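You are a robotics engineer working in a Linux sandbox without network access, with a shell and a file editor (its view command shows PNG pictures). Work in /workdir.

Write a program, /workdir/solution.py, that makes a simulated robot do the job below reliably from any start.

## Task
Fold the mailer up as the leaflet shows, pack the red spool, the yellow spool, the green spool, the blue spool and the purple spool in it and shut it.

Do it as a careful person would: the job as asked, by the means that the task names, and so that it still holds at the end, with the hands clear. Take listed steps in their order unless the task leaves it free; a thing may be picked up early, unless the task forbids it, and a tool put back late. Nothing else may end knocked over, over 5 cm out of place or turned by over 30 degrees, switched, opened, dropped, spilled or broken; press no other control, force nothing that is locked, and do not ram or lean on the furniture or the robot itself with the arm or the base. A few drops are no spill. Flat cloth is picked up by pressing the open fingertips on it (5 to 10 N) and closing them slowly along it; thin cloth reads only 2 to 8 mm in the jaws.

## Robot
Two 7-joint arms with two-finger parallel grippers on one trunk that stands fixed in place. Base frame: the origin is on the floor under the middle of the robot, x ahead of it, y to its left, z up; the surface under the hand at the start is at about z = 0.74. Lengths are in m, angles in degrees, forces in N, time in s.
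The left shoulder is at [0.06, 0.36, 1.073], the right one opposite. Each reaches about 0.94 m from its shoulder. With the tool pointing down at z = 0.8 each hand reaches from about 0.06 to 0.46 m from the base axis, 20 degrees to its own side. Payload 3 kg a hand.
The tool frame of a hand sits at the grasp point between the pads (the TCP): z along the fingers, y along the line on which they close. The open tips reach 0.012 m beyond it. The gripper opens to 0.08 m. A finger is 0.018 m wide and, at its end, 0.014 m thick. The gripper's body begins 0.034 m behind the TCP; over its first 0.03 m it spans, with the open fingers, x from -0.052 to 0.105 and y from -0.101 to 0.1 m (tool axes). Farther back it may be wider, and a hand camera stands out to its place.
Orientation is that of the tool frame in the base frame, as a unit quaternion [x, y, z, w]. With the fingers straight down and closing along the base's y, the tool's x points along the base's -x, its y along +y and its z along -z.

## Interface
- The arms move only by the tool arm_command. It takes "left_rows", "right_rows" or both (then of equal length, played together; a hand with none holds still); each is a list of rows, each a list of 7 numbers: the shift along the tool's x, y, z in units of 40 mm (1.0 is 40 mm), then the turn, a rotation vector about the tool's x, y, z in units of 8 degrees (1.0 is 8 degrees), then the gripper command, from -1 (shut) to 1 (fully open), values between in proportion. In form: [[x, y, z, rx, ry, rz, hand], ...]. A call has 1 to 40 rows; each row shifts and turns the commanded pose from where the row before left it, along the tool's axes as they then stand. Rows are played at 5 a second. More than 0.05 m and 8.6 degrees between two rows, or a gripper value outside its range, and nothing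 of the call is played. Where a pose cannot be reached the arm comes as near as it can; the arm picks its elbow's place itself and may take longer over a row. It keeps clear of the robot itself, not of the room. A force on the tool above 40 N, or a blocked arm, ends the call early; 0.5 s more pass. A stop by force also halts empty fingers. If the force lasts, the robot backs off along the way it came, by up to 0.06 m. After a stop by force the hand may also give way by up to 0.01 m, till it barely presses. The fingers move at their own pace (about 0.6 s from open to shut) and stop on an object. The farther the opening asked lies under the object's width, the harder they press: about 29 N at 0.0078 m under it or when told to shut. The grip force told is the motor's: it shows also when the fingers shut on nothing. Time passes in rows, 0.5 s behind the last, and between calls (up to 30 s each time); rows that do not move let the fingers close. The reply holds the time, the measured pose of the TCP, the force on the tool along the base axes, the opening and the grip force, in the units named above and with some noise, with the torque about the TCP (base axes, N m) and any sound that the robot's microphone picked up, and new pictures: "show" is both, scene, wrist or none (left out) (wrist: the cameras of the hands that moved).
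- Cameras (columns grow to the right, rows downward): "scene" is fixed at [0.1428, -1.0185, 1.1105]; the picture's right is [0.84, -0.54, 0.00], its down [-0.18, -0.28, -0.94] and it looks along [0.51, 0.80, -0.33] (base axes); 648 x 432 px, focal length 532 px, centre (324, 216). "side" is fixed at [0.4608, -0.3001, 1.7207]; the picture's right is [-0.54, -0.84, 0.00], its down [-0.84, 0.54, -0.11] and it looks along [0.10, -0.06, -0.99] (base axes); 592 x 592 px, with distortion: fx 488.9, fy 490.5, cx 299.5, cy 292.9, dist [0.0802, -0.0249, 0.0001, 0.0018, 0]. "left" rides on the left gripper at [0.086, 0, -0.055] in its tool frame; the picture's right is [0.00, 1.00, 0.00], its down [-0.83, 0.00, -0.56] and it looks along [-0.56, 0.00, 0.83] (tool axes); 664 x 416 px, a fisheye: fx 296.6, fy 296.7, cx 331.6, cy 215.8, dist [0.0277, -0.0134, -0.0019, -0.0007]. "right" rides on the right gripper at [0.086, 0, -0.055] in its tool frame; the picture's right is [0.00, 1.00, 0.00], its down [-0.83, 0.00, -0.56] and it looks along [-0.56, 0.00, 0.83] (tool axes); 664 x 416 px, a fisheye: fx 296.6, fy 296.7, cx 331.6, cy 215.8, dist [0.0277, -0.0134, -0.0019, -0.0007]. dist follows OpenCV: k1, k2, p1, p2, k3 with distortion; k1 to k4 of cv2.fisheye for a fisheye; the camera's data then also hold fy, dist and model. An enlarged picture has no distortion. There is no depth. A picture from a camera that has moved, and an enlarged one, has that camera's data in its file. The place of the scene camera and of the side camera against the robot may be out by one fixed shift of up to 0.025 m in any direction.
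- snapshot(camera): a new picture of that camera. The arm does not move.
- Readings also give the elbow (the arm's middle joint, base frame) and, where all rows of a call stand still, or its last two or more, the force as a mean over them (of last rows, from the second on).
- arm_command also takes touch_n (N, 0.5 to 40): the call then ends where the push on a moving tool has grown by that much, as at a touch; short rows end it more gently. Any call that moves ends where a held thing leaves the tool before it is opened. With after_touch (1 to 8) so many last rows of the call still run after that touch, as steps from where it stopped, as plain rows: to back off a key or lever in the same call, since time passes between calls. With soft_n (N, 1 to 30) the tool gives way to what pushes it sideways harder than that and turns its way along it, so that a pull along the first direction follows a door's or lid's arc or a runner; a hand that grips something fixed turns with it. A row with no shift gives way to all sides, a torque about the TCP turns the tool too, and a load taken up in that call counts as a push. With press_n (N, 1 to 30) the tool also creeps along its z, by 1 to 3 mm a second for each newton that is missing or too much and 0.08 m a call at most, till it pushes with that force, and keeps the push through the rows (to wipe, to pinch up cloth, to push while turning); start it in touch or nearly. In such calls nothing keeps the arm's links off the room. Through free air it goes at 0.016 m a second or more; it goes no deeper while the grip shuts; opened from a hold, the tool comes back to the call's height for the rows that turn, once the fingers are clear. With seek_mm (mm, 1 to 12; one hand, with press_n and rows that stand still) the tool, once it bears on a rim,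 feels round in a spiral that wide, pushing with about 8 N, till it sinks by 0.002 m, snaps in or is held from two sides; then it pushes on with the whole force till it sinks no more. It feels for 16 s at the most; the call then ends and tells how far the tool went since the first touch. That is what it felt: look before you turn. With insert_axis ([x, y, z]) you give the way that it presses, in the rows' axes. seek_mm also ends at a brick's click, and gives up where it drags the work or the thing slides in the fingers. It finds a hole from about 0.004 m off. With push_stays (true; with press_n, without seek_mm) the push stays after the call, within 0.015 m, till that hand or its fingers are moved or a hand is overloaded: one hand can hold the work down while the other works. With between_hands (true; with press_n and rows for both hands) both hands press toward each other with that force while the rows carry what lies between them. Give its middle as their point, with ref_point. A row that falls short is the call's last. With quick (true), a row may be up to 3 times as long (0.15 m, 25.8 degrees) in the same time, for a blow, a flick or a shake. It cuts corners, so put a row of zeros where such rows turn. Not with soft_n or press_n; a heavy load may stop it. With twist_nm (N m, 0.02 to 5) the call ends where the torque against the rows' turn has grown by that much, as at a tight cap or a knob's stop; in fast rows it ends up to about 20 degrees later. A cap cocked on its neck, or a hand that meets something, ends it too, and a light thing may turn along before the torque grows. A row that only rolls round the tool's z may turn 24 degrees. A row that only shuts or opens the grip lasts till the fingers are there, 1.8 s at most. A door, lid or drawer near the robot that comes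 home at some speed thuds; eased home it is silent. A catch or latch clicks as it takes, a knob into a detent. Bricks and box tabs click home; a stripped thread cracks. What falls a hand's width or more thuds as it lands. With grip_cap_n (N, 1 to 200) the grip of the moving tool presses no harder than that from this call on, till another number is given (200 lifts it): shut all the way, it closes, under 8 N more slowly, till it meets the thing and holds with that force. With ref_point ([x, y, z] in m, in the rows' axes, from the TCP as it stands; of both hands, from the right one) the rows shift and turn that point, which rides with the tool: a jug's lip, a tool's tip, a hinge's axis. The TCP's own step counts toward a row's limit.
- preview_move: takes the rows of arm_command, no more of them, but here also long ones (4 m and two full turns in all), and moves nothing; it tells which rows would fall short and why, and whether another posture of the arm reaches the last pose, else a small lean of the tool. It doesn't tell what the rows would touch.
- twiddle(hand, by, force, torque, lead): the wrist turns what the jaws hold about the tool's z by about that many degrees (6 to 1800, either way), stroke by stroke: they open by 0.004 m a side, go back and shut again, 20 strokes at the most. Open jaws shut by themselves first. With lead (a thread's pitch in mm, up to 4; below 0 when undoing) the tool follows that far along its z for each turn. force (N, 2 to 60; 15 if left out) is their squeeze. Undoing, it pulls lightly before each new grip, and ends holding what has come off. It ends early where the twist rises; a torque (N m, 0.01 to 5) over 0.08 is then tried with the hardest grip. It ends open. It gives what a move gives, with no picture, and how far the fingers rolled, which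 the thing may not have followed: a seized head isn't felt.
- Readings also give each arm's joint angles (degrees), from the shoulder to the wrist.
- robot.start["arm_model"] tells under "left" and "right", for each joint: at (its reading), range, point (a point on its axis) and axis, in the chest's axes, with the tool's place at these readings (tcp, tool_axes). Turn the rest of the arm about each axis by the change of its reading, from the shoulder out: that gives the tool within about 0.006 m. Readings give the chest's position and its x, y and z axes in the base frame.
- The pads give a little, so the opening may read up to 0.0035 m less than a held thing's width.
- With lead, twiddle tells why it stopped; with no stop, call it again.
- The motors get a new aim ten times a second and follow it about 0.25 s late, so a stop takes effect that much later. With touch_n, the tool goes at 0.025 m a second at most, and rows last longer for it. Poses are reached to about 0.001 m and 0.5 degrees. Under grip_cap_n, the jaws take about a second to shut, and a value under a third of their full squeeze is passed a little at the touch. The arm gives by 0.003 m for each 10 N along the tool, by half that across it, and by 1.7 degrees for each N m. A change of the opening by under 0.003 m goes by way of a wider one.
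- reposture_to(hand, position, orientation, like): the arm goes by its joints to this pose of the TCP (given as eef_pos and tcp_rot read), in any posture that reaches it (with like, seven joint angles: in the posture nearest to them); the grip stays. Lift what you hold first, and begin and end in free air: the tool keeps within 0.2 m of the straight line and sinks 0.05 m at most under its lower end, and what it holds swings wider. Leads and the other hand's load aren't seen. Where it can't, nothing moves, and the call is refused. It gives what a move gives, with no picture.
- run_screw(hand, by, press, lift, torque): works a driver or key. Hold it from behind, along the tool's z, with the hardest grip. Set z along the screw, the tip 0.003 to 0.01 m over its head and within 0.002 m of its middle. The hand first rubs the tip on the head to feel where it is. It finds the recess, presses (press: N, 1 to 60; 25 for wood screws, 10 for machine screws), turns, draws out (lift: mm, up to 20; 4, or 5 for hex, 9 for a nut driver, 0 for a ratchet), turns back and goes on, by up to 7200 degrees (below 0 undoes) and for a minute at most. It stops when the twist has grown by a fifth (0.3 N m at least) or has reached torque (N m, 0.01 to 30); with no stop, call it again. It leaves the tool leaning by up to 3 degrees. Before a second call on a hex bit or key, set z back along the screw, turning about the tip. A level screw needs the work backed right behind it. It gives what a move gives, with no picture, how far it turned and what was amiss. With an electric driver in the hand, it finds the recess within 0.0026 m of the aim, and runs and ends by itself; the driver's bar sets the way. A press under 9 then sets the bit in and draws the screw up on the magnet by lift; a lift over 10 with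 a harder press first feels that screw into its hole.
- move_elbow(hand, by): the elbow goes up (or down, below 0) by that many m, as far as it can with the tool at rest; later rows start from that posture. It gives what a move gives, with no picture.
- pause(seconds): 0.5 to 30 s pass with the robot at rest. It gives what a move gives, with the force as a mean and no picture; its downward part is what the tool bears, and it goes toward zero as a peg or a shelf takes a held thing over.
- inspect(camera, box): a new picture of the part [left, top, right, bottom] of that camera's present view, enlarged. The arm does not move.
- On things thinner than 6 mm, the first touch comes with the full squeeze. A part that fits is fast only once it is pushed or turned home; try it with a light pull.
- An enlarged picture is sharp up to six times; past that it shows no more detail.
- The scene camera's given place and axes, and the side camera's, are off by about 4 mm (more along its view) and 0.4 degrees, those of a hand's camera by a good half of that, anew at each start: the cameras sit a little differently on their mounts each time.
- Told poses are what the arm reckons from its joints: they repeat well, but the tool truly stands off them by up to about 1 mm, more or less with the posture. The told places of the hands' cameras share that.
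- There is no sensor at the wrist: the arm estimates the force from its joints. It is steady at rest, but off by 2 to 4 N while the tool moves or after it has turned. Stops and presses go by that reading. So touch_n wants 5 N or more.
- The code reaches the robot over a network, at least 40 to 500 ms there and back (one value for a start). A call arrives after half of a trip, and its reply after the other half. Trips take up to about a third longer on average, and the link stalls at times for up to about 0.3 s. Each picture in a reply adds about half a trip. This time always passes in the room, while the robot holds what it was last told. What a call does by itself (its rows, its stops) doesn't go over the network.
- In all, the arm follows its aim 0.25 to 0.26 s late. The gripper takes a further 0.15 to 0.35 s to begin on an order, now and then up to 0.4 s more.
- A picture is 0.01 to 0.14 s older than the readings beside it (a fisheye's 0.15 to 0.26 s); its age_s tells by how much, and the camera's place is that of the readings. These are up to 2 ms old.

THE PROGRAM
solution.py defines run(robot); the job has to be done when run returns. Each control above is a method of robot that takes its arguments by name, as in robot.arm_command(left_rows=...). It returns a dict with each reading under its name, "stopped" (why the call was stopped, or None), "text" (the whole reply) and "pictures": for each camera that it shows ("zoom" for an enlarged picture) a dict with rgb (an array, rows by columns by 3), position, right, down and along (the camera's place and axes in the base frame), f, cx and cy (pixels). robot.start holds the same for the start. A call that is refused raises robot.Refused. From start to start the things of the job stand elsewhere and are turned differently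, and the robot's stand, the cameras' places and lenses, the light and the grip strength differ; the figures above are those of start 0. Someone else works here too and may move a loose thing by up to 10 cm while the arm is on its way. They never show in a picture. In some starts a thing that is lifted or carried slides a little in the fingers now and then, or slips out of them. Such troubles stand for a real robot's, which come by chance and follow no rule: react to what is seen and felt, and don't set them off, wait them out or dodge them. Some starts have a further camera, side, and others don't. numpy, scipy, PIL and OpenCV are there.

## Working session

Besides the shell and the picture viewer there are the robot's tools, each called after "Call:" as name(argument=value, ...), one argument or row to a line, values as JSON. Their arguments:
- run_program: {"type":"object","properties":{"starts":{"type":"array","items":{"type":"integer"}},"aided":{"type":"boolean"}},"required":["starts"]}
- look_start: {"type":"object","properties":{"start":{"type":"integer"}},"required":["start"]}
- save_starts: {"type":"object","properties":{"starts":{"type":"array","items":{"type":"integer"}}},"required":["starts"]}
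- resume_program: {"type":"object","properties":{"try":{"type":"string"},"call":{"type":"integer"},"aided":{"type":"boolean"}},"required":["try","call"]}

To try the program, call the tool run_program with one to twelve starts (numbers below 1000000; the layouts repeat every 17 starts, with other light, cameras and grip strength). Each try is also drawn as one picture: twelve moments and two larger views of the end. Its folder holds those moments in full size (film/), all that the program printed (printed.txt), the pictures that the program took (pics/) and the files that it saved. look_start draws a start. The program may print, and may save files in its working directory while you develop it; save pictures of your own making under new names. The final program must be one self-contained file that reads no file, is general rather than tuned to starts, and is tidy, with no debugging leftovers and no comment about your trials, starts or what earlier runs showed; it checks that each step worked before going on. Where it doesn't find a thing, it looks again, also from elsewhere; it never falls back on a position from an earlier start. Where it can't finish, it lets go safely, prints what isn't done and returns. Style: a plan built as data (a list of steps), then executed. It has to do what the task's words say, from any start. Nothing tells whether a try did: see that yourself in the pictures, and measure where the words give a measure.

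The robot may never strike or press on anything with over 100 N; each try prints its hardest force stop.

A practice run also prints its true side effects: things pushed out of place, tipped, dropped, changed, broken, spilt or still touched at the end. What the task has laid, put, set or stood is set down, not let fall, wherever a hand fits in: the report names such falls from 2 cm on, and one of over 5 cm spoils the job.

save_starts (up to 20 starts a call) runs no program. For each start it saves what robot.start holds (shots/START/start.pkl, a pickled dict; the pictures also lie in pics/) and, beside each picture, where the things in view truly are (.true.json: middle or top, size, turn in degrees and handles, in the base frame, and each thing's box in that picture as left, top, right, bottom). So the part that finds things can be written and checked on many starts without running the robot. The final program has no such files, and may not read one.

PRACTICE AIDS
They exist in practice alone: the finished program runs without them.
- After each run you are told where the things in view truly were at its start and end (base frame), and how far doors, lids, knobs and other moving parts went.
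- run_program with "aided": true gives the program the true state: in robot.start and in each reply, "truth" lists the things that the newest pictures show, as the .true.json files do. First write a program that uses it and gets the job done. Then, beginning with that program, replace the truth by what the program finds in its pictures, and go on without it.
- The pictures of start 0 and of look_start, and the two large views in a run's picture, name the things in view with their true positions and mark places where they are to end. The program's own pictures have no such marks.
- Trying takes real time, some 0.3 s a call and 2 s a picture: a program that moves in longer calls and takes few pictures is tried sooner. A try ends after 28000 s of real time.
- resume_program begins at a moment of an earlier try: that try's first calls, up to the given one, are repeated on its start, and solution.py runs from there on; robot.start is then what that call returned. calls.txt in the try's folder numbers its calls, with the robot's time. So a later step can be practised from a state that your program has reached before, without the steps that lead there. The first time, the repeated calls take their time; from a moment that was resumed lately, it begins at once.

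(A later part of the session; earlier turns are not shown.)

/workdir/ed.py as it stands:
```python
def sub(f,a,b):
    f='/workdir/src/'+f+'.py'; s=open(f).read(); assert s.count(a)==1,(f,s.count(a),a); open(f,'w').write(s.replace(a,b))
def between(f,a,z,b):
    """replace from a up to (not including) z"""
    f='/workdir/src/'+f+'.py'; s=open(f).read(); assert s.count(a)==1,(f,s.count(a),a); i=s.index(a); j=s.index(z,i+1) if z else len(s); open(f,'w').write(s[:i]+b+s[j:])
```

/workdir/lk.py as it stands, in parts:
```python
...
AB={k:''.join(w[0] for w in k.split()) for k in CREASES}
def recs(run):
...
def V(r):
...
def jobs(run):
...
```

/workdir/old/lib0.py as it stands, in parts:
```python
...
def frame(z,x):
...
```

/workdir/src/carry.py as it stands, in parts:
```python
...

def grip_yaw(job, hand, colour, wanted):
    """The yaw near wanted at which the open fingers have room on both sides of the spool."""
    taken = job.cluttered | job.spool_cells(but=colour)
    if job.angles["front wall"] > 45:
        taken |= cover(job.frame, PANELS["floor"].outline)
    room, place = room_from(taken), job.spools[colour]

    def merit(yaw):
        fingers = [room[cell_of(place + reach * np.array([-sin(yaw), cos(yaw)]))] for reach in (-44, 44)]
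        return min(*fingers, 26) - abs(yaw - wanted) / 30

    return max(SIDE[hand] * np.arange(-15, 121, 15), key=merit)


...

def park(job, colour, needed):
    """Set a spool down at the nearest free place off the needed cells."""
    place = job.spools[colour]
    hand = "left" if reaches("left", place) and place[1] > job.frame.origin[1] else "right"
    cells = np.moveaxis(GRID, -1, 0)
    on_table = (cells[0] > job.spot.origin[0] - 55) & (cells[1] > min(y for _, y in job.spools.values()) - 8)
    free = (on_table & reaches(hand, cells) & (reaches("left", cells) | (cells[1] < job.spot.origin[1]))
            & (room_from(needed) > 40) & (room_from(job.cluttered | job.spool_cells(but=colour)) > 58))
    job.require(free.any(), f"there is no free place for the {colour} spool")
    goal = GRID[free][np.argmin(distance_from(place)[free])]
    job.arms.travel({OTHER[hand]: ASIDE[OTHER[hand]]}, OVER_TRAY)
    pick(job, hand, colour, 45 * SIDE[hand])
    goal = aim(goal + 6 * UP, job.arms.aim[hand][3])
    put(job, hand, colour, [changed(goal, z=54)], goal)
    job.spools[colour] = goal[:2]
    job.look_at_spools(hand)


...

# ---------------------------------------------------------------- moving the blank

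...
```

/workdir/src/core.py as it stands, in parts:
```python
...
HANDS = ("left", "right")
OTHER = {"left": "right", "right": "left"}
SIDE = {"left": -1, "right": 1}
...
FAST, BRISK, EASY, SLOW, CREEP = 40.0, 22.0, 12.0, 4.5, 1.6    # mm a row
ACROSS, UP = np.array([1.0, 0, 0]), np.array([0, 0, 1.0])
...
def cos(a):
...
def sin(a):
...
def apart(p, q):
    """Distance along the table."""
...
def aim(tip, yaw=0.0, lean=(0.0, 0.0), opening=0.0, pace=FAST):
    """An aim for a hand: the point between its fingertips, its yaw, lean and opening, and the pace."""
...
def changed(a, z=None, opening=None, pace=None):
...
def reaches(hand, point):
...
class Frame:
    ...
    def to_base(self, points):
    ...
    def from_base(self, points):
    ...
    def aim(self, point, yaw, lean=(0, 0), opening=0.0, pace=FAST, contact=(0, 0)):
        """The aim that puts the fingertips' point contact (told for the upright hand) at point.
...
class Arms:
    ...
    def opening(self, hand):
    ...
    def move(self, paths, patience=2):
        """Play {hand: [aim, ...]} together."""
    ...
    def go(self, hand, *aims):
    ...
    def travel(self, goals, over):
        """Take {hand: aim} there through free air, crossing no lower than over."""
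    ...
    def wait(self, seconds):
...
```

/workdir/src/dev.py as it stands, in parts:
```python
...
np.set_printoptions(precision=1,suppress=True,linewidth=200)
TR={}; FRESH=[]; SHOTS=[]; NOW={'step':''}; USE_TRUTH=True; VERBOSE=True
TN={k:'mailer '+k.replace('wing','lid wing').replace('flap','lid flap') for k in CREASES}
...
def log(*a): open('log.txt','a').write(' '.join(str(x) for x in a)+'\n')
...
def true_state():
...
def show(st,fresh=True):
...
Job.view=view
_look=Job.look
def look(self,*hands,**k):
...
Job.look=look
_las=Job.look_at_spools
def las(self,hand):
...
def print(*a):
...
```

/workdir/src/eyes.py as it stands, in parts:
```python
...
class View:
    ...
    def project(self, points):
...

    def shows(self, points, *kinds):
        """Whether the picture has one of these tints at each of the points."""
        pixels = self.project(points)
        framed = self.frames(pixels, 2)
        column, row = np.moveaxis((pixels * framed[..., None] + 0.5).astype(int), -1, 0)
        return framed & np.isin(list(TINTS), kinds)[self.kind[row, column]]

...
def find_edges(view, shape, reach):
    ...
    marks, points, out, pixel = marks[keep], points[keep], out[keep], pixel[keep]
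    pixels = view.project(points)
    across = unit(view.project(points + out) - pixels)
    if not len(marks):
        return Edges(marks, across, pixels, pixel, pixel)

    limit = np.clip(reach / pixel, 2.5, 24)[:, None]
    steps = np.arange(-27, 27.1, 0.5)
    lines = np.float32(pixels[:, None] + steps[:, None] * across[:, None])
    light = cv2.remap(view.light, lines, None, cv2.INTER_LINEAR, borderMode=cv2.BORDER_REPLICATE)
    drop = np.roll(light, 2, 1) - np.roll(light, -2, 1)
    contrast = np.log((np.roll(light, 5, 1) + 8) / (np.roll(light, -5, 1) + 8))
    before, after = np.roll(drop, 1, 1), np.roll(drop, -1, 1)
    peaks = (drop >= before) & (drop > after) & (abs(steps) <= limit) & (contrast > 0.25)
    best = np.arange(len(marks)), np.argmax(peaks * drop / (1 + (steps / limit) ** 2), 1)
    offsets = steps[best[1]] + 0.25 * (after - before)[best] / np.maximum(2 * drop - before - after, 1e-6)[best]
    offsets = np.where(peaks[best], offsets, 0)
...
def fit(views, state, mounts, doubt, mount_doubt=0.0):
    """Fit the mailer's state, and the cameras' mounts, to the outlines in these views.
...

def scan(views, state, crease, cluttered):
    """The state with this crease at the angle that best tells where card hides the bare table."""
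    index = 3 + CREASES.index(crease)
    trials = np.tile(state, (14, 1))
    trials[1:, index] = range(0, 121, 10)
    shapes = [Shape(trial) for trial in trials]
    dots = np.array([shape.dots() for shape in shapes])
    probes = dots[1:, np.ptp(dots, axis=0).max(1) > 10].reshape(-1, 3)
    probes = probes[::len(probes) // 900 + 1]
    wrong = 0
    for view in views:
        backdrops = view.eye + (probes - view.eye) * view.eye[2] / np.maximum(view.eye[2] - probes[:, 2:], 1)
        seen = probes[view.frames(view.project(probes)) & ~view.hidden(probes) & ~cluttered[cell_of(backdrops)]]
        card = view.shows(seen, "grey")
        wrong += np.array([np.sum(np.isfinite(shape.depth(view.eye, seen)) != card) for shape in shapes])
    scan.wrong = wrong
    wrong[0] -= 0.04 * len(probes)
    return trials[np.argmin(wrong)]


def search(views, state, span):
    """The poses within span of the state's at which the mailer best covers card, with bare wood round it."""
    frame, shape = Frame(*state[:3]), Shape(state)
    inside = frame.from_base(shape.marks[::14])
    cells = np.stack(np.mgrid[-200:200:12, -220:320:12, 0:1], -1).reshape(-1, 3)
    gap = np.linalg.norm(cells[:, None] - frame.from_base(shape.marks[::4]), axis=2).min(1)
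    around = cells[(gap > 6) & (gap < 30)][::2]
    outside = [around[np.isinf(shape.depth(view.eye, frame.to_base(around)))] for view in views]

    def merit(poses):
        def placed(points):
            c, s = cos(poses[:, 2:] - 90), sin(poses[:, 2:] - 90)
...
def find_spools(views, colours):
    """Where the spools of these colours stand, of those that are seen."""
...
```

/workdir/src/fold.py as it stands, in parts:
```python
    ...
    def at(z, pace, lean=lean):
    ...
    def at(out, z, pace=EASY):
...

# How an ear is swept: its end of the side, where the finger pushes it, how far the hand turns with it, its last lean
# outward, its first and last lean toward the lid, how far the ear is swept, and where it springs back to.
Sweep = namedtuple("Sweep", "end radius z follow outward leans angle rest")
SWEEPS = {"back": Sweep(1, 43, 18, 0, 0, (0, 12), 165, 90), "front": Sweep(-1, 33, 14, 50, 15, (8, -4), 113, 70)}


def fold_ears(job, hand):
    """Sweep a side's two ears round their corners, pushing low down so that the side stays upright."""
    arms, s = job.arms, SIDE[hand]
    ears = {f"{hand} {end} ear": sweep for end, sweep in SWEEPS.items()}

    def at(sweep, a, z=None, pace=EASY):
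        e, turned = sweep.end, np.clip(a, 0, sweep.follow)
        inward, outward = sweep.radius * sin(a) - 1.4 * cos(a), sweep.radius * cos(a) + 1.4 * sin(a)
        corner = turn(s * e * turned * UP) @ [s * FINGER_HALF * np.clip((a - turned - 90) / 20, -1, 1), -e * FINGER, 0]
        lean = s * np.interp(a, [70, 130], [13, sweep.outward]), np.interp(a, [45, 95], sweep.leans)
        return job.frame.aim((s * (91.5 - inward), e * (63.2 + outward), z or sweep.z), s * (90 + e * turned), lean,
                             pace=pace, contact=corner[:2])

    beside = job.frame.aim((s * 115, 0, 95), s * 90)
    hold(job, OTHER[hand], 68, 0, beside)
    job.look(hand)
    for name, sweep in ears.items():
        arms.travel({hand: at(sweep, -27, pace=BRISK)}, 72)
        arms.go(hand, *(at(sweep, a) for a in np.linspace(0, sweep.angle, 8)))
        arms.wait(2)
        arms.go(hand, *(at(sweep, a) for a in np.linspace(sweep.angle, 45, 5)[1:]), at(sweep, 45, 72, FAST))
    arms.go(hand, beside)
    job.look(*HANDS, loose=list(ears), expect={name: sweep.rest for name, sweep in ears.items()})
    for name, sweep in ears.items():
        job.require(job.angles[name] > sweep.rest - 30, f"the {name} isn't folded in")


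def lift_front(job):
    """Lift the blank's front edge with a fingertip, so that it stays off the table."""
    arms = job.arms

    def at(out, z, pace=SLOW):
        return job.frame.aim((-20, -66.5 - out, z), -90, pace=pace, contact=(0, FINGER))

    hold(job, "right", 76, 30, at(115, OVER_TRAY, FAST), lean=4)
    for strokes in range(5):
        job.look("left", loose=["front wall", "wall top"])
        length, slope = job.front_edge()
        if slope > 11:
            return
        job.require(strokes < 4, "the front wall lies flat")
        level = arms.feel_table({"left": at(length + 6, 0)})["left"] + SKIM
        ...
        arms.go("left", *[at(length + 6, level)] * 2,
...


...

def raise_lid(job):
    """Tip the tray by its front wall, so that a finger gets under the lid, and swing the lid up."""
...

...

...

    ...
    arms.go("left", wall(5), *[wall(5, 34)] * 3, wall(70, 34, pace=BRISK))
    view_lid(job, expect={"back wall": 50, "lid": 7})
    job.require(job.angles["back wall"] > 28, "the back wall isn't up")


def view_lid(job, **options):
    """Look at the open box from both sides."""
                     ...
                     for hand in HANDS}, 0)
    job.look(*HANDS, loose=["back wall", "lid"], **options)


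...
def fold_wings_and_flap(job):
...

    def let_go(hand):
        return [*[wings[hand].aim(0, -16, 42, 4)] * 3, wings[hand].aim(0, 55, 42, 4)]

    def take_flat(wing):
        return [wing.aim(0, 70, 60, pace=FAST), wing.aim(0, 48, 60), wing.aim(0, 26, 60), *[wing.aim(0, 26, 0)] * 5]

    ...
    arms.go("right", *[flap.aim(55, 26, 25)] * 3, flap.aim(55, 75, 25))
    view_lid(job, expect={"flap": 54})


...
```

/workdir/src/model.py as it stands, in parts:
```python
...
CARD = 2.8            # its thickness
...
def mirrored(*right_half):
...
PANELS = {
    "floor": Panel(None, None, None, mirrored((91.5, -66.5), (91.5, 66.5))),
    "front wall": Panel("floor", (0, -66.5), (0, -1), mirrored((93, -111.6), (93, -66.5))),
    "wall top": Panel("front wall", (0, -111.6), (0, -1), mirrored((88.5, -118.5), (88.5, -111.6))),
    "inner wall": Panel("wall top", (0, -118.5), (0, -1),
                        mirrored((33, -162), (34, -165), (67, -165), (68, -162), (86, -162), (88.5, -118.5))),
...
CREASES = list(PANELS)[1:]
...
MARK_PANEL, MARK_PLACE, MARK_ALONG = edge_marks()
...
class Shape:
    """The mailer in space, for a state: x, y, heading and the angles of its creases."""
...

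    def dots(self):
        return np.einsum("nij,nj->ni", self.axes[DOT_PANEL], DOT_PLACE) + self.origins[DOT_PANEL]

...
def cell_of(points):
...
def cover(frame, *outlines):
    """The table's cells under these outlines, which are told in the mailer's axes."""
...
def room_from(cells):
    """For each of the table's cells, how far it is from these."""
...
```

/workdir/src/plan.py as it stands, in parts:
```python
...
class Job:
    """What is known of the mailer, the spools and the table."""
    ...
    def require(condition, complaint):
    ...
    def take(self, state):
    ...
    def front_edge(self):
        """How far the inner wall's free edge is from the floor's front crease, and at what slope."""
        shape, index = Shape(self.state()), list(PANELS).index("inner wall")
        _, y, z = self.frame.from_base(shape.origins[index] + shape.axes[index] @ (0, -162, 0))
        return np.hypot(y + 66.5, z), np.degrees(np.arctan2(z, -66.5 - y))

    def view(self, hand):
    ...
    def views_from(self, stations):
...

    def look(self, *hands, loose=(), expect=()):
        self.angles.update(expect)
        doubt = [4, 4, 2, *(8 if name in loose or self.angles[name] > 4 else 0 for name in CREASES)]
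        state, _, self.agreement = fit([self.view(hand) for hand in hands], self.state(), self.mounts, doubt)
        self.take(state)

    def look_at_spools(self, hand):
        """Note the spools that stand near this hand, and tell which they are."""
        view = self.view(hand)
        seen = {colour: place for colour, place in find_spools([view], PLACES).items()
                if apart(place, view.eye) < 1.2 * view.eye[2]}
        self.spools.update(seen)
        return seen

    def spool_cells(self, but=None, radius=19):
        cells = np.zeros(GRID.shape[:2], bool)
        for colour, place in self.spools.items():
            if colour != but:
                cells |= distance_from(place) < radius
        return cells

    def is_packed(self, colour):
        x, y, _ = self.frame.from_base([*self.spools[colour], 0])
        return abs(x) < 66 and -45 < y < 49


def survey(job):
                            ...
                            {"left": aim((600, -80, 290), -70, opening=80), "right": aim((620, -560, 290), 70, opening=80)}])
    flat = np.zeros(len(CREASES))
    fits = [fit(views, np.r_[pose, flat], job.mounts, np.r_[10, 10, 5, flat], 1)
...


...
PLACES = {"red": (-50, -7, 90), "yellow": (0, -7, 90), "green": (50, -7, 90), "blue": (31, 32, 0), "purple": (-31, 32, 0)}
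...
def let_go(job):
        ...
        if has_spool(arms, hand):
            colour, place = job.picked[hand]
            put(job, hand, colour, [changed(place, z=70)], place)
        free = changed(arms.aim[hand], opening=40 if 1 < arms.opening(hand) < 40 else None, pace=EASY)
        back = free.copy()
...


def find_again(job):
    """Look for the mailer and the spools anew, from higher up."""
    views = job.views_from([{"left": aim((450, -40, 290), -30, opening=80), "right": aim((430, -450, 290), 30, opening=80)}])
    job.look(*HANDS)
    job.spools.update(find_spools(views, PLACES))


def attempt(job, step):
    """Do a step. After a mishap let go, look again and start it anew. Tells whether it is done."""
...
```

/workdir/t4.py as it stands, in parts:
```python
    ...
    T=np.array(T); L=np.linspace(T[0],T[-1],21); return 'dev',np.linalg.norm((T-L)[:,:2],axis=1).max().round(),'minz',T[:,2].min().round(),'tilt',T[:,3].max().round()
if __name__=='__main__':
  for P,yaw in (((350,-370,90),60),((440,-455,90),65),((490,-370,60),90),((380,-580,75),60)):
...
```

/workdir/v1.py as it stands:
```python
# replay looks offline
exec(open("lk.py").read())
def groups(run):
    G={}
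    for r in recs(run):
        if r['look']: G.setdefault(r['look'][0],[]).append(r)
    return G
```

```bash
cd /workdir && cat > tmp/e.py <<'E'
from ed import *
sub('eyes','    scan.wrong = wrong\n','')
sub('model','''    def dots(self):''','''    def at(self, panel, points):
        index = list(PANELS).index(panel)
        return self.origins[index] + np.asarray(points) @ self.axes[index].T

    def dots(self):''')
sub('eyes','''def search(views''','''def trace_ear(view, state, ear):
    """An ear's angle, from its cut top edge, which shows as a dark line over the card."""
    edge = MARK_PLACE[(MARK_PANEL == list(PANELS).index(ear)) & (abs(MARK_PLACE[:, 0]) > 125) & (MARK_PLACE[:, 2] == 0)]
    comb = edge + np.arange(-6, 10)[:, None, None] * UP
    trial, angles, darkness = state.copy(), range(0, 131, 2), []
    for trial[3 + CREASES.index(ear)] in angles:
        light = view.light_at(view.project(Shape(trial).at(ear, comb)))
        darkness.append((np.minimum(light[:-8], light[8:]) - light[4:-4]).mean(1).max())
    trace_ear.darkness = darkness
    return angles[np.argmax(darkness)]


def search(views''')
sub('eyes','''    def shows(self''','''    def light_at(self, pixels):
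        return cv2.remap(self.light, np.float32(pixels), None, cv2.INTER_LINEAR, borderMode=cv2.BORDER_REPLICATE)

    def shows(self''')
between('eyes','    lines = np.float32(pixels','    drop = ','''    light = view.light_at(pixels[:, None] + steps[:, None] * across[:, None])
''')
sub('eyes','inside = frame.from_base(shape.marks[::14])','inside = frame.from_base(shape.dots()[::13])')
sub('plan','''        shape, index = Shape(self.state()), list(PANELS).index("inner wall")
        _, y, z = self.frame.from_base(shape.origins[index] + shape.axes[index] @ (0, -162, 0))
''','''        _, y, z = self.frame.from_base(Shape(self.state()).at("inner wall", (0, -162, 0)))
''')
between('plan','    def look(self','    def look_at_spools','''    def look(self, *hands, loose=(), expect=()):
        self.angles.update(expect)
        self.locate([self.view(hand) for hand in hands], loose)

    def locate(self, views, loose):
        """Fit the mailer to these views. The loose creases may stand at any angle, and it may have been moved."""

        def fitted(pose):
            state = np.r_[pose, self.state()[3:]]
            for crease in loose:
                state = scan(views, state, crease, self.cluttered)
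            doubt = [4, 4, 2, *(8 if name in loose or self.angles[name] > 4 else 0 for name in CREASES)]
            state, _, agreement = fit(views, state, self.mounts, doubt)
            return agreement, state

        self.agreement, state = fitted(self.frame.pose)
        if self.agreement < 0.8:
            elsewhere = max(map(fitted, search(views, state, (120, 120, 30))[:2]), key=lambda result: result[0])
            if elsewhere[0] > max(self.agreement + 0.1, 0.55):
                self.agreement, state = elsewhere
        self.require(self.agreement > 0.35, "the mailer isn't to be seen")
        self.take(state)

''')
E
PYTHONPATH=. python3 tmp/e.py; cat > v3.py <<'E'
exec(open("v1.py").read())
rng=np.random.default_rng(0)
def mkjob(g,cl,st):
    j=Job.__new__(Job); j.cluttered=cl; j.mounts={h:np.zeros(6) for h in HANDS}
    for r in g: j.mounts[r['hand']]=r['mount']
    j.take(st); return j
if __name__=='__main__':
  for run in sys.argv[1:]:
    cl=jobs(run)[0][2]['cluttered']; print('==',run)
    for c,g in groups(run).items():
        k=g[0]['look'][1]; loose=list(k.get('loose',())); t=g[-1]['truth']; ears=[n for n in loose if 'ear' in n]
        if ears: g=[r for r in g if r['hand'] in ears[0]]; loose=[]
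        vs=[V(r) for r in g]; out=[]; t0=time.time()
        for d in (0,18,90):
            st=g[0]['prior'].copy(); a=rng.uniform(0,360); st[:3]+=(d*cos(a),d*sin(a),rng.uniform(-1,1)*d/6); j=mkjob(g,cl,st)
            try: j.locate(vs,loose); e=j.state()-t; out.append(f'{j.agreement:.2f}:{np.hypot(*e[:2]):.0f}')
            except Trouble: out.append('T')
            if d==0:
                for n in ears: out.append(f"({AB[n]} {t[3+CREASES.index(n)]:.0f} {trace_ear(vs[0],j.state(),n)} {max(trace_ear.darkness):.0f} {np.median(trace_ear.darkness):.0f})")
        print(c,g[0]['step'][:14].replace(' the',''),''.join(r['hand'][0] for r in g),*out,end=' | ')
    print()
E
python3 v3.py 050_start31 050_start28
```

```text
== 050_start31
21 bring blan r 0.97:3 0.98:3 0.97:3 | 25 bring blan r 0.95:3 0.97:3 0.95:3 | 27 bring blan lr 0.79:3 0.78:3 0.78:3 | 33 bring blan lr 0.73:3 0.73:3 0.73:3 | 45 fold right lr 0.98:2 0.98:2 0.98:2 | 49 fold right r 0.97:2 0.97:2 0.94:2 | 57 fold right r 0.85:2 0.84:2 0.84:2 | 60 fold left  lr 0.96:2 0.97:2 0.96:2 | 64 fold left  l 0.94:2 0.95:2 0.94:2 | 71 fold left  l 0.80:2 0.79:3 0.79:3 | 73 fold left  lr 0.95:2 0.95:2 0.95:2 | 77 fold left  l 0.93:2 0.92:2 0.94:2 | 87 fold left  l 0.96:3 (lbe 91 92 56 -0) (lfe 61 60 54 -2) 0.96:3 0.95:3 | 90 fold right lr 0.91:3 0.90:3 0.91:3 | 94 fold right r 0.95:2 0.94:2 0.95:2 | 111 fold right lr 0.90:2 0.90:2 0.90:2 | 114 fold right lr 0.94:2 0.94:2 0.95:2 | 118 fold right r 0.94:2 0.93:2 0.93:2 | 128 fold right r 0.94:2 (rbe 94 94 60 0) (rfe 59 60 42 1) 0.94:2 0.93:2 | 132 lift front lr 0.94:2 0.93:2 0.94:2 | 136 lift front l 0.81:2 T T | 140 lift front l 0.91:1 0.45:11 T | 144 lift front l 0.91:1 0.88:1 T | 146 roll inner lr 0.95:1 0.95:1 0.95:1 | 150 roll inner l 0.96:0 0.81:11 T | 152 roll inner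 lr 0.79:4 0.79:4 0.79:4 | 159 seat tabs l T 0.70:4 T | 163 raise back l 0.85:1 0.86:1 0.85:1 | 173 raise back lr 0.78:2 0.78:1 0.78:2 | 191 fold wings lr 0.84:1 0.83:1 0.83:1 | 199 pack red s r 0.89:1 0.73:11 T | 207 pack yello r 0.76:1 0.83:2 0.74:1 | 215 pack green r 0.81:1 0.79:0 0.79:1 | 223 pack blue  l 0.70:3 0.76:4 0.81:1 | 231 pack purpl l 0.93:4 0.37:17 0.86:3 | 234 shut lid lr 0.83:1 0.83:1 0.84:1 | 240 shut lid l 0.88:2 0.86:1 0.80:1 | 250 shut lid lr 0.88:1 0.82:10 0.88:1 | 
== 050_start28
35 bring blan lr 0.92:3 0.85:3 0.91:3 | 41 bring blan lr 0.97:2 0.97:2 0.97:2 | 53 fold right lr 0.95:1 0.96:2 0.95:2 | 57 fold right r 0.98:2 0.97:2 0.98:1 | 64 fold right r 0.73:2 0.74:1 0.74:2 | 67 fold left  lr 0.78:2 0.78:2 0.77:2 | 71 fold left  l 0.91:2 0.93:2 T | 78 fold left  l 0.84:2 0.84:2 0.59:2 | 80 fold left  lr 0.79:1 0.79:2 0.79:1 | 84 fold left  l 0.95:2 0.94:2 0.94:2 | 94 fold left  l 0.91:2 (lbe 90 92 69 -3) (lfe 59 58 78 -1) 0.90:2 0.90:2 | 97 fold right lr 0.85:2 0.85:2 0.85:2 | 101 fold right r 0.81:2 0.74:2 0.79:2 | 111 fold right r 0.94:2 (rbe 89 90 59 -1) (rfe 59 60 49 -1) 0.93:2 0.93:2 | 115 lift front lr 0.74:2 0.74:2 0.74:2 | 119 lift front l 0.95:1 T T | 123 lift front l 0.87:2 0.87:5 T | 127 lift front l 0.93:1 0.72:14 T | 129 roll inner lr 0.76:0 0.76:0 0.76:0 | 133 roll inner l 0.99:1 0.79:11 T | 135 roll inner lr 0.60:3 0.59:4 0.58:4 | 142 seat tabs l 0.86:1 T T | 146 raise back l 0.97:3 0.97:3 0.98:3 | 156 raise back lr 0.90:1 0.91:1 0.89:1 | 174 fold wings lr 0.84:1 0.84:1 0.84:1 | 189 pack red s lr 0.89:1 0.89:2 0.89:1 | 197 pack red s r 0.85:2 T T | 205 pack yello r 0.85:1 0.80:2 T | 214 pack yello lr 0.88:1 0.88:1 0.88:1 | 222 pack yello l 0.86:2 0.88:6 0.70:6 | 230 pack green r 0.76:1 0.74:9 T | 238 pack blue  l 0.63:1 0.68:5 T | 246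 pack purpl l 0.89:2 0.57:6 T | 249 shut lid lr 0.81:1 0.71:1 0.81:1 | 255 shut lid l 0.92:1 0.91:1 0.90:1 | 265 shut lid lr 0.87:1 0.87:1 0.86:1 | 
```

```bash
cd /workdir && for r in 050_start20 050_start28 050_start29 050_start31 047_start26; do echo "== $r"; ./lg $r | grep -E 'look|mounts' | sed -E 's/ look([0-9]+) ([lr ]+) ([0-9.]+) err (\[[^]]*\]).*/\2\4/' | tr '\n' ' ' | cut -c1-900; echo; done
```

```text
== 050_start20
 mounts [2.3 -0.9 -1.4 -0 -0.2 -0.5] [-1.1 -2.7 -0.2 -0.2 0.1 -0.2] err [0.5 -0.5 -0.1] l r[1 -0.1 -0.4] l r[0.9 0 -0 ]  mounts [1.6 -1.6 -0.8 -0.1 -0.2 -0.6] [-0.8 -3.8 0.4 -0.4 0 -0.1] err [0.6 -0.1 0.1] l r[0.8 -0.2 0.2] r[0 1.7 0 ] r[0.3 -1.6 0.2] l r[0.9 -0.6 0.1] l[0.4 -1.5 0.2] l[1.1 1.1 -0.1] l r[0.2 0.6 0.1] l[0.2 0 0.2] l r[1.5 -0.2 0.5] l r[0.4 0.2 0.3] r[-0.3 0.7 0.1] l r[0.2 -0.5 0.1] l r[0.3 -0 0.2] r[0.2 -0.1 0.1] l r[0.4 1.5 0 ] l r[0 0 0.2] l[1.1 0.5 0.1] l[0.6 1.7 -0.3] l[1.3 0.8 0.3] l[1.2 0.3 0.3] l[2.1 0.4 0.3] l r[0.5 0.6 0 ] l r[-0.2 1.1 0 ] l[0.9 1.2 0.2] l[1.3 0.7 -0 ] l[1.4 0.5 -0.1] l[1.3 0.4 -0.3] l[1.2 0.4 -0.2] l r[0.9 0.5 -0.5] l r[0.1 1.1 -0.6] l[1.5 0.2 -0.4] l[1.9 1.8 0.5] l[2 1.6 0.5] l[0.8 0.5 0.3] l[1.8 1.2 0.2] 

== 050_start28
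 mounts [0.2 -1.5 -0 -0.2 -0.2 -0 ] [-1.5 -1.9 6.2 -0.1 0 0.1] err [2.1 -0 -0.5] l r[3 -0 -0.5] l r[1.8 -1 -0.3]  mounts [-1.5 -1.7 -0.7 -0.2 0 0 ] [-0.4 -1.2 5.6 -0.1 0 0.1] err [1.2 -0.4 -0.3] l r[1.4 -0.6 -0.3] r[1.2 1.1 -0.3] r[0.8 -1.4 -0.5] l r[1.2 -1.5 -0.3] l[0.7 -2.3 -0.4] l[1.7 0.7 -0.8] l r[1.4 -0.5 -0.5] l[1.6 -1.2 -0.6] l r[-0.6 -1.8 -0.6] l r[1.5 -0.9 -0.3] r[0.9 -1.6 -0.3] l r[1.8 0 -0.5] l r[1.6 -0.9 -0.6] l[0.8 -0.5 -0.4] l[1.5 1.5 0.2] l[1.2 0.9 -0.1] l r[0.1 -0.1 -0.1] l[1.1 0.6 0.1] l r[3.5 0.2 -0.2] l[-0.4 1.4 -0.3] l[2.1 -2.4 -0.6] l r[-1.1 -0.4 -0 ] l r[1.3 0.1 -0.4] l r[0.3 0.5 -0.3] r[-0.5 -1.9 -0.4] r[0.5 0.7 -0.4] l r[0.7 0.5 -0.4] l[1.9 -0.9 0 ] r[-0.1 -0.7 0 ] l[-0.9 -0.2 0.2] l[-0.9 1.4 0.2] l r[1 0.2 0.1] l[1.4 -0 -0.3] l r[0.9 0.2 0.1] 

== 050_start29
 mounts [0.8 -1.1 0.7 -0.1 -0.2 -0.5] [0.1 1 -0.4 -0.2 0.4 -0.1] err [0.5 -0.8 0.1] l r[0.4 0.5 0.2] l r[0.6 0.5 0.3]  mounts [-0.8 -0 0.4 -0.2 -0.1 -0.4] [1.8 0.7 -0.6 -0.3 0.2 0 ] err [0.4 0.1 0.1] l r[0.2 0.4 0.2] r[0.8 0.7 0.2] r[0.7 -2.4 0.5] l r[0.2 -0.8 0.2] l[0.3 -1.7 0.2] l[0.2 0.7 -0.3] l r[0.3 0.1 -0.2] l[0.3 -0.2 -0 ] l r[1.2 -1.3 0.3] l r[0.3 -0.4 -0 ] r[0.5 0.1 -0.1] l r[0.6 1.1 -0.3] l r[0.5 -0 -0.2] l[0.8 0.7 -0.1] l[-0.6 1 -0.3] l[0.8 0.7 0.5] l[-0.4 0.6 0.2] l r[-0.7 -0.5 0.2] l[-0.9 1.2 0.3] l r[-1.6 0.9 0 ] l[-1.3 -2.5 -0.5] l[0.2 -1.4 0.4] l r[0.6 0.4 0.2] l r[-1 -0.7 0 ] l r[-1 -0.9 0.1] r[-0.3 -2.3 0.1] r[0.1 0.4 0.1] r[0.1 -0.9 0.1] l[-2.2 -1.4 0 ] l[-1.9 0.2 0.2] l r[-0.8 -0.9 0.1] l[-1.5 0.3 0.5] l r[0.3 -0.9 0.5] 

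== 050_start31
 mounts [0.9 -3 -2.1 -0.1 -0.1 0.1] [2.5 0.7 2.8 0.2 0.2 0.5] err [1.4 0.3 0.1] r[1.5 2.8 0.1] r[1.8 2.2 0.3] l r[2.6 -0.5 0.4] l r[2.6 1.8 -0.1]  mounts [-0.8 -4.4 -2.7 -0.2 0 -0.1] [4 -0.8 3 -0.1 0.1 0.4] err [1.7 0.2 -0 ] l r[2 0.3 0 ] r[2 1.2 0 ] r[1.5 -1.3 0.2] l r[2 0.3 -0.4] l[2.1 -1 -0.4] l[1.7 -1.7 0 ] l r[2 0.1 0.3] l[1.8 0.2 0.3] l r[2.9 0.3 0.5] l r[2.6 -0 0.5] r[2.2 0.9 0.5] l r[1.8 -0.4 0.1] l r[2 -0 0.2] r[2 -0.1 0.2] l r[2 1.5 0.1] l r[1.8 0.5 0.1] l[1.6 0.7 0.1] l[1.4 0.3 -0.4] l[1.3 -0.2 -0.6] l r[1 0.3 0.4] l[0.2 0.4 0.5] l r[3.6 1.3 0.4] l[-3.2 3.5 2.6] l[1 -0.3 0.4] l r[2.4 -0.3 -0.1] l r[0.7 0.9 -0 ] r[-1 -1 0.1] r[0.5 1.4 0.1] r[0.6 0.4 -0.1] l[-3.3 0.4 -0.2] l[-2.7 2.4 0 ] l r[0.8 0.9 0 ] l[-1.3 0.9 0.6] l r[1.2 0.2 0.1] 

== 047_start26
 mounts [3.3 -2.4 2.9 -0.3 0.2 -0.1] [-0.3 -3.5 -6.5 -0.2 0.2 -0.1] err [0.6 -0.6 -0.4] l r[1.1 -0.4 -0.4] l r[1.6 0.1 -0.1]  mounts [2.1 -2.2 2.1 -0.3 0.3 -0.1] [1.4 -3.6 -6.2 -0.2 0.1 -0.2] err [1 0.1 -0.1] r[0.2 1.7 -0.1] r[1.3 -2.1 0.4] l[0.6 -0.9 0.2] l[0.9 1.4 -0.3] l[-0.5 0.2 0.1] l r[1.1 0.4 -0.1] r[0.5 0.1 -0 ] l r[0 1 -0.2] l[1 1.3 0.2] l[-0.3 -0.1 -0.2] l r[0.6 0.5 -0.2] l[0.6 0.4 -0.1] l[0 -0.5 0.3] l[-0.8 0.3 0.4] l r[-0.8 1.2 0.5] l[-1.3 1.1 -0.1] l[0.6 0.4 -0 ] l r[0.1 -0.1 0.1] l r[-2.6 24.8 0.7] l r[0.6 -0.3 0.3] 
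```

```bash
cd /workdir && grep -h STOP runs/0[45]*/log.txt | sed -E 's/[0-9.]+/N/g' | sort | uniq -c | sort -rn | head -8; cat > v4.py <<'E'
exec(open("lk.py").read())
for d in sorted(glob.glob('runs/*/looks.pkl')):
    run=d.split('/')[1]
    if run<sys.argv[1]: continue
    R=[r for r in recs(run) if r['step']=='find the things'][:4]
    if not R: continue
    vs=[V(r) for r in R]; S=find_spools(vs,PLACES); T=R[-1]['spools']
    print(run,*[f"{apart(S[c],T[c]):.0f}" if c in S and c in T else '-' for c in PLACES],end=' | ')
E
python3 v4.py 0
```

```text
     13   STOP stopped in row N (left hand): the force on the tool passed its limit at N N (the readings are from after the stop); the commanded
      6   STOP stopped in row N (right hand): the force on the tool passed its limit at N N (the readings are from after the stop); the commande
      6   STOP stopped in row N (left hand): the force on the tool passed its limit at N N (the readings are from after the stop); the commande
      3   STOP stopped in row N (left hand): the held thing left the tool; the commanded pose is now the measured one
      1 N N N N/N N/N STOPN N/N N/N N/N N/N N/N
      1 N N N N/N N/N N/N N/N STOP-N -N/N -N/N -N/N
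      1 N N N N/N N/N N/N -N/N STOPN N/N N/N N/N
      1   STOP stopped in row N (right hand): the held thing left the tool; the commanded pose is now the measured one
040_start17 3 2 3 5 3 | 040_start20 2 0 1 1 1 | 040_start31 6 7 7 3 3 | 041_start17 3 2 3 2 3 | 041_start19 1 0 1 2 2 | 041_start20 2 0 1 1 1 | 041_start21 4 3 3 6 5 | 041_start26 5 4 4 6 5 | 041_start31 6 7 7 5 4 | 044_start20 2 0 1 1 1 | 044_start26 5 5 4 5 5 | 044_start31 6 7 7 3 3 | 046_start20 2 1 1 1 1 | 046_start26 5 4 4 6 5 | 046_start31 6 7 7 5 3 | 047_start20 2 1 1 2 1 | 047_start26 5 5 4 5 5 | 047_start31 6 7 7 4 3 | 050_start20 2 0 1 1 1 | 050_start28 1 2 1 3 2 | 050_start29 3 4 5 2 3 | 050_start31 6 7 7 5 3 | 
```

```bash
cd /workdir && grep -H -B3 -A3 'held thing' runs/0[45]*/log.txt | sed 's/  */ /g; s/runs.//; s/.log.txt//' | cut -c1-190 | head -40
```

```text
044_start20- .135 268s 460,-229,4 fw73 wt54 iw12 lfe86 rfe84 t0 | [ 1. -86. 77.] F[-2. -4. 2.] o50 j-2 | [ 66. 100. 5.] F[ 1. -4. 25.] o0 j-58
044_start20- look137 l r 0.82 err [-0.1 0.4 -0.2] 460,-229,4 fw74 wt52 iw16 ls75 rs77
044_start20- .138 275s 460,-229,4 wt97 iw51 t0 | [ -0. -52. 7.] F[-1. 0. -1.] o32 j-2 | [ 66. 100. 5.] F[ 1. -4. 25.] o0 j-58
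044_start20: STOP stopped in row 4 (left hand): the held thing left the tool; the commanded pose is now the measured one
044_start20- .139 276s 459,-230,4 wt76 iw84 t0 | [ -0. -57. 9.] F[-1. -2. -3.] o24 j-2 | [ 66. 102. 5.] F[-0. -1. 6.] o0 j-58
044_start20:TROUBLE Couldn't roll the inner wall over: stopped in row 4 (left hand): the held thing left the tool; the commanded pose is now the measured one [('roll_front', 664), ('go', 169
044_start20- .140 281s 452,-229,4 fw86 wt69 iw74 bw-2 t6 | [ 1. -50. 214.] F[-1. -2. -1.] o34 j-2 | [ 84. 109. 214.] F[-0. -2. 4.] o0 j-35
044_start20- TEXT heard: thud
044_start20- .141 284s 448,-162,21 wt53 iw45 ls79 lfe76 t4 | [-113. 45. 290.] F[-2. 0. -3.] o80 j0 | [ 262. -120. 290.] F[ 1. -0. 1.] o80 j-36
--
047_start26- .149 301s 504,-199,8 bw43 l8 rw111 t0 | [-113. 151. 95.] F[-3. -1. 1.] o3 j58 | [ 78. 132. 110.] F[-2. 0. 3.] o2 j-52
047_start26- .150 310s 504,-198,8 bw42 l9 rw118 t0 | [-113. 151. 95.] F[-5. -2. 2.] o3 j58 | [ 79. 143. 101.] F[-1. -2. 2.] o34 j-13
047_start26- .151 312s 504,-199,8 bw42 l8 rw161 t0 | [-113. 151. 95.] F[-5. -1. 0.] o3 j58 | [ 72. 148. 97.] F[-2. -2. 1.] o9 j-13
047_start26: STOP stopped in row 3 (right hand): the held thing left the tool; the commanded pose is now the measured one
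047_start26- .152 313s 504,-200,8 bw42 l8 lw5 rw162 t1 | [-114. 149. 96.] F[-2. -0. 1.] o3 j60 | [ 72. 148. 97.] F[-4. -1. 0.] o9 j-13
047_start26- .153 318s 505,-200,8 bw43 l8 lw112 rw163 t0 | [-79. 132. 110.] F[-2. 2. 1.] o3 j16 | [ 71. 148. 97.] F[-1. -1. 1.] o8 j-13
047_start26- .154 321s 504,-199,8 bw43 l8 lw112 rw163 t0 | [-78. 132. 110.] F[-3. 1. -1.] o2 j16 | [ 72. 148. 97.] F[-1. -0. 0.] o8 j-13
047_start26- .155 330s 505,-198,6 bw42 l8 lw116 rw165 t0 | [-82. 140. 101.] F[-7. -2. 2.] o34 j60 | [ 68. 150. 97.] F[-1. -1. 0.] o8 j-13
047_start26: STOP stopped in row 6 (left hand): the held thing left the tool; the commanded pose is now the measured one
047_start26- .156 332s 504,-200,7 bw43 l8 lw152 rw166 t0 | [-75. 147. 97.] F[-5. -3. 2.] o13 j59 | [ 68. 150. 98.] F[-3. -0. -0.] o8 j-13
047_start26- .157 333s 505,-201,7 bw43 l8 lw158 rw166 t0 | [-76. 147. 96.] F[-4. -2. 2.] o10 j59 | [ 67. 149. 98.] F[-2. 0. 0.] o8 j-13
047_start26: STOP stopped in row 5 (left hand): the held thing left the tool; the commanded pose is now the measured one
047_start26- .158 335s 505,-207,10 bw41 l8 lw158 rw122 t1 | [-73. 151. 98.] F[-3. -2. 1.] o10 j59 | [ 69. 142. 101.] F[-4. -2. 1.] o35 j-13
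047_start26- TEXT right hand out of reach, approached as far as the arm can: row 33 (row 33: the arm is stretched; short by 0.005 m and 8.0 degrees)
047_start26- .159 342s 509,-210,11 bw43 l8 lw156 rw100 t0 | [-75. 149. 97.] F[-3. -1. 2.] o10 j59 | [ 50. 208. 176.] F[-1. 1. 2.] o44 j3
```

```bash
cd /workdir && cat > tmp/e.py <<'E'
from ed import *
sub('eyes','''    trace_ear.darkness = darkness
    return angles[np.argmax(darkness)]''','''    return angles[np.argmax(darkness)] if max(darkness) > 15 else 0''')
sub('plan','def locate(self, views, loose):','def locate(self, views, loose=()):')
between('fold','# How an ear is swept','\n\ndef fold_ears','''# How an ear is swept: its end of the side, where the finger pushes it, how far the hand turns with it, its last lean
# outward, its first and last lean toward the lid, how far it is swept at each try, and the least angle it may rest at.
Sweep = namedtuple("Sweep", "end radius z follow outward leans angles least")
SWEEPS = {"back": Sweep(1, 43, 18, 0, 0, (0, 12), (165, 167, 169), 76),
          "front": Sweep(-1, 33, 14, 50, 15, (8, -4), (113, 120, 127), 63)}
''')
between('fold','''    job.look(hand)
    for name, sweep in ears''','\n\ndef lift_front','''    for tries in range(4):
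        view = job.view(hand)
        job.locate([view])
        job.angles.update({name: trace_ear(view, job.state(), name) for name in ears})
        to_do = [sweep for name, sweep in ears.items() if job.angles[name] < sweep.least]
        if not to_do:
            return
        job.require(tries < 3, "an ear springs back")
        for sweep in to_do:
            arms.travel({hand: at(sweep, -27, pace=BRISK)}, 72)
            arms.go(hand, *(at(sweep, a) for a in np.linspace(0, sweep.angles[tries], 8)))
            arms.wait(2)
            arms.go(hand, *(at(sweep, a) for a in np.linspace(sweep.angles[tries], 45, 5)[1:]), at(sweep, 45, 72, FAST))
        arms.go(hand, beside)
''')
sub('fold','''def view_lid(job, **options):''','''def view_lid(job, *loose, expect=()):''')
sub('fold','''loose=["back wall", "lid"], **options)''','''loose=["back wall", "lid", *loose], expect=expect)''')
sub('fold','''    view_lid(job, expect={"flap": 54})
''','''    view_lid(job, *LID_PARTS, expect={"flap": 54})
    job.require(min(job.angles[name] for name in LID_PARTS) > 35, "the wings and the flap don't stay folded")
''')
sub('fold','''def raise_lid(job):''','''LID_PARTS = ["left wing", "right wing", "flap"]


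def raise_lid(job):''')
sub('fold','expect={"back wall": 50, "lid": 7}','expect={"back wall": 44, "lid": 8}')

between('carry','def grip_yaw','def park','''LOW, OVER_WALL = 38, 60               # the fingertips' heights for carrying a spool


def grip_yaw(job, hand, colour, wanted):
    """The yaw near wanted at which the open fingers have room on both sides of the spool."""
    taken = job.cluttered | job.spool_cells(but=colour)
    if job.angles["front wall"] > 45:
        taken |= cover(job.frame, PANELS["floor"].outline) & ~cover(job.frame, mirrored((84, -54), (84, 56)))
    room, place = room_from(taken), job.spools[colour]

    def merit(yaw):
        fingers = [room[cell_of(place + reach * np.array([-sin(yaw), cos(yaw)]))] for reach in (-44, -30, 30, 44)]
        return min(*fingers, 26) - abs(yaw - wanted) / 30

    return max(SIDE[hand] * np.arange(-15, 121, 15), key=merit)


def pick(job, hand, colour, yaw):
    """Look at a spool from close above it, and take it."""
    arms = job.arms
    for _ in range(4):
        place = job.spools[colour]
        arms.travel({hand: aim((*place, 75), grip_yaw(job, hand, colour, yaw), opening=64)}, 75)
        job.require(colour in job.look_at_spools(hand), f"the {colour} spool isn't to be seen")
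        if apart(place, job.spools[colour]) < 12:
            break
    boxed = cover(job.frame, PANELS["floor"].outline)[cell_of(job.spools[colour])]
    grip = aim((*job.spools[colour], 6 + CARD * boxed), arms.aim[hand][3], opening=50 if boxed else 64, pace=EASY)
    arms.go(hand, changed(grip, z=52, pace=BRISK), grip, *[changed(grip, opening=12)] * 4)
    job.picked[hand] = arms.aim[hand]
    require_held(job, hand)


def has_spool(arms, hand):
    return arms.aim[hand][6] == 12 and 17 < arms.opening(hand) < 46


def require_held(job, hand):
    job.require(has_spool(job.arms, hand), "the spool isn't in the jaws")


def carry(job, hand, goal, height):
    """Take the held spool over the aim goal."""
    job.arms.move({hand: [changed(job.arms.aim[hand], z=height, pace=BRISK), changed(goal, height, 12, FAST)]}, patience=0)
    require_held(job, hand)


def put(job, hand, goal, height):
    """Carry the held spool to the aim goal at this height, set it down and let go."""
    carry(job, hand, goal, height)
    job.arms.move({hand: [changed(goal, goal[2] + 14, 12, BRISK), changed(goal, opening=12, pace=SLOW)]}, patience=0)
    job.arms.go(hand, *[changed(goal, opening=45)] * 4, changed(goal, 75, 45, BRISK))


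''')
between('carry','''    put(job, hand, colour, [changed(goal, z=54)], goal)''','# ---------------------------------------------------------------- moving the blank','''    put(job, hand, goal, LOW)
    job.spools[colour] = goal[:2]
    job.arms.go(hand, *[changed(goal, 90, 70)] * 2)
    job.require(colour in job.look_at_spools(hand), f"the {colour} spool isn't where it was set aside")


def watch_box(job):
    """Look into the open box from both sides, from far enough to leave either hand room to work."""
    aims = {hand: job.frame.aim((s * 255, 0, 200), s * 90, opening=80) for hand, s in SIDE.items()}
    job.arms.move({hand: [changed(a, z=max(job.arms.aim[hand][2], 110)), a] for hand, a in aims.items()})
    views = job.views_from([aims])
    job.locate(views)
    job.spools.update(find_spools(views, PLACES))


def pack(job, colour, x, y, yaw):
    """Put a spool at its place in the box."""

    def is_in_place():
        return apart(job.spools[colour], job.frame.to_base((x, y, 0))) < 15

    if max(job.arms.aim[hand][2] for hand in HANDS) > 205:
        watch_box(job)
    if is_in_place():
        return
    across = job.frame.from_base([*job.spools[colour], 0])[0]
    hand = "left" if reaches("left", job.spools[colour]) and across < 0 else "right"
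    pick(job, hand, colour, 90 * SIDE[hand])
    if abs(across) > 170:
        carry(job, hand, job.frame.aim((205 * np.sign(across), y, 0), yaw * SIDE[hand]), LOW)
    job.look(OTHER[hand])
    put(job, hand, job.frame.aim((x, y, 6 + CARD), yaw * SIDE[hand]), OVER_WALL)
    watch_box(job)
    job.require(is_in_place(), f"the {colour} spool isn't at its place in the box")


''')
between('plan','''
    def is_packed''','    flat = np.zeros','''

STATIONS = [{"left": aim((420, -60, 290), 0, opening=80), "right": aim((400, -480, 290), 0, opening=80)},
            {"left": aim((600, -80, 290), -70, opening=80), "right": aim((620, -560, 290), 70, opening=80)},
            {"left": aim((560, 130, 290), -120, opening=80), "right": aim((620, -300, 290), 120, opening=80)},
            {"left": aim((400, -200, 290), -90, opening=80), "right": aim((420, -640, 290), 90, opening=80)}]


def look_round(job):
    """Views of the table from high up: from two places, and from more while a spool is missing."""
    views = job.views_from(STATIONS[:2])
    for aims in STATIONS[2:]:
        if len(find_spools(views, PLACES)) < len(PLACES):
            views += job.views_from([aims])
    return views


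def survey(job):
    """Find the blank, the spools and the free part of the table."""
    views = look_round(job)
''')
sub('plan','''            colour, place = job.picked[hand]
            put(job, hand, colour, [changed(place, z=70)], place)
''','''            put(job, hand, job.picked[hand], OVER_WALL)
''')
between('plan','def find_again','def attempt','''def find_again(job):
    """Look for the mailer and the spools anew."""
    views = look_round(job)
    job.locate(views, ["back wall", "lid"] if job.angles["inner wall"] > 45 else ["left side", "right side", "front wall"])
    job.spools.update(find_spools(views, PLACES))


''')
sub('plan',']\n\n\n\ndef let_go',']\n\n\ndef let_go')
between('dev','_look=Job.look','_las=Job','''_locate=Job.locate
def locate(self,views,loose=()):
    pickle.dump(dict(locate=len(views),loose=loose,prior=self.state(),call=CALLS[0],step=NOW['step']),open('looks.pkl','ab'))
    try: _locate(self,views,loose)
    except Trouble as e:
        log('  LOOK TROUBLE',e,self.agreement)
        if not USE_TRUTH: raise
    st=self.state(); who=''.join(v.hand[0] for v in views)
    if 'mailer' in TR:
        t=true_state(); log(f'  look{CALLS[0]}',who,f'{self.agreement:.2f} err',(st-t)[:3],show(st,False))
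        if USE_TRUTH: self.take(t)
    else: log(f'  look{CALLS[0]}',who,f'{self.agreement:.2f}',show(st,False))
Job.locate=locate
_te=trace_ear
def trace_ear(v,s,n):
    a=_te(v,s,n); log('  ear',AB[n],a); return a
_wb=watch_box
def watch_box(job):
    _wb(job); log('  box',*[f"{c[0]}{job.frame.from_base([*p,0])[:2].round()}" for c,p in job.spools.items()])
''')
sub('dev','USE_TRUTH=True','USE_TRUTH=False')
E
PYTHONPATH=. python3 tmp/e.py; ./mk; cat > tmp/e.py <<'E'
exec(open("v3.py").read().split("if __name__")[0])
for run in ('050_start31','050_start28','050_start20','050_start29'):
    cl=jobs(run)[0][2]['cluttered']
    for c,g in groups(run).items():
        if 'ears' in g[0]['step'] and len(g)==1:
            j=mkjob(g,cl,g[0]['prior']); v=V(g[0]); j.locate([v]); print([(round(g[0]['truth'][3+CREASES.index(n)]),trace_ear(v,j.state(),n)) for n in CREASES if 'ear' in n and v.hand in n],end=' ')
E
python3 tmp/e.py
```

```text
[(0, 0), (0, 0)] [(-1, 0), (0, 0)] [(92, 92), (52, 52)] [(-1, 0), (-1, 0)] [(0, 0), (0, 0)] [(0, 0), (0, 0)] [(-1, 0), (-1, 0)] [(90, 92), (47, 46)] [(-1, 0), (-1, 0)] [(-1, 0), (-1, 0)] 
```

```bash
cd /workdir && cat > tmp/e.py <<'E'
from ed import *
sub('carry','''    if max(job.arms.aim[hand][2] for hand in HANDS) > 205:
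        watch_box(job)
''','''    watch_box(job)
''')
E
PYTHONPATH=. python3 tmp/e.py; ./mk; python3 -m pyflakes solution.py 2>/dev/null | head
```

```text
(no output)
```

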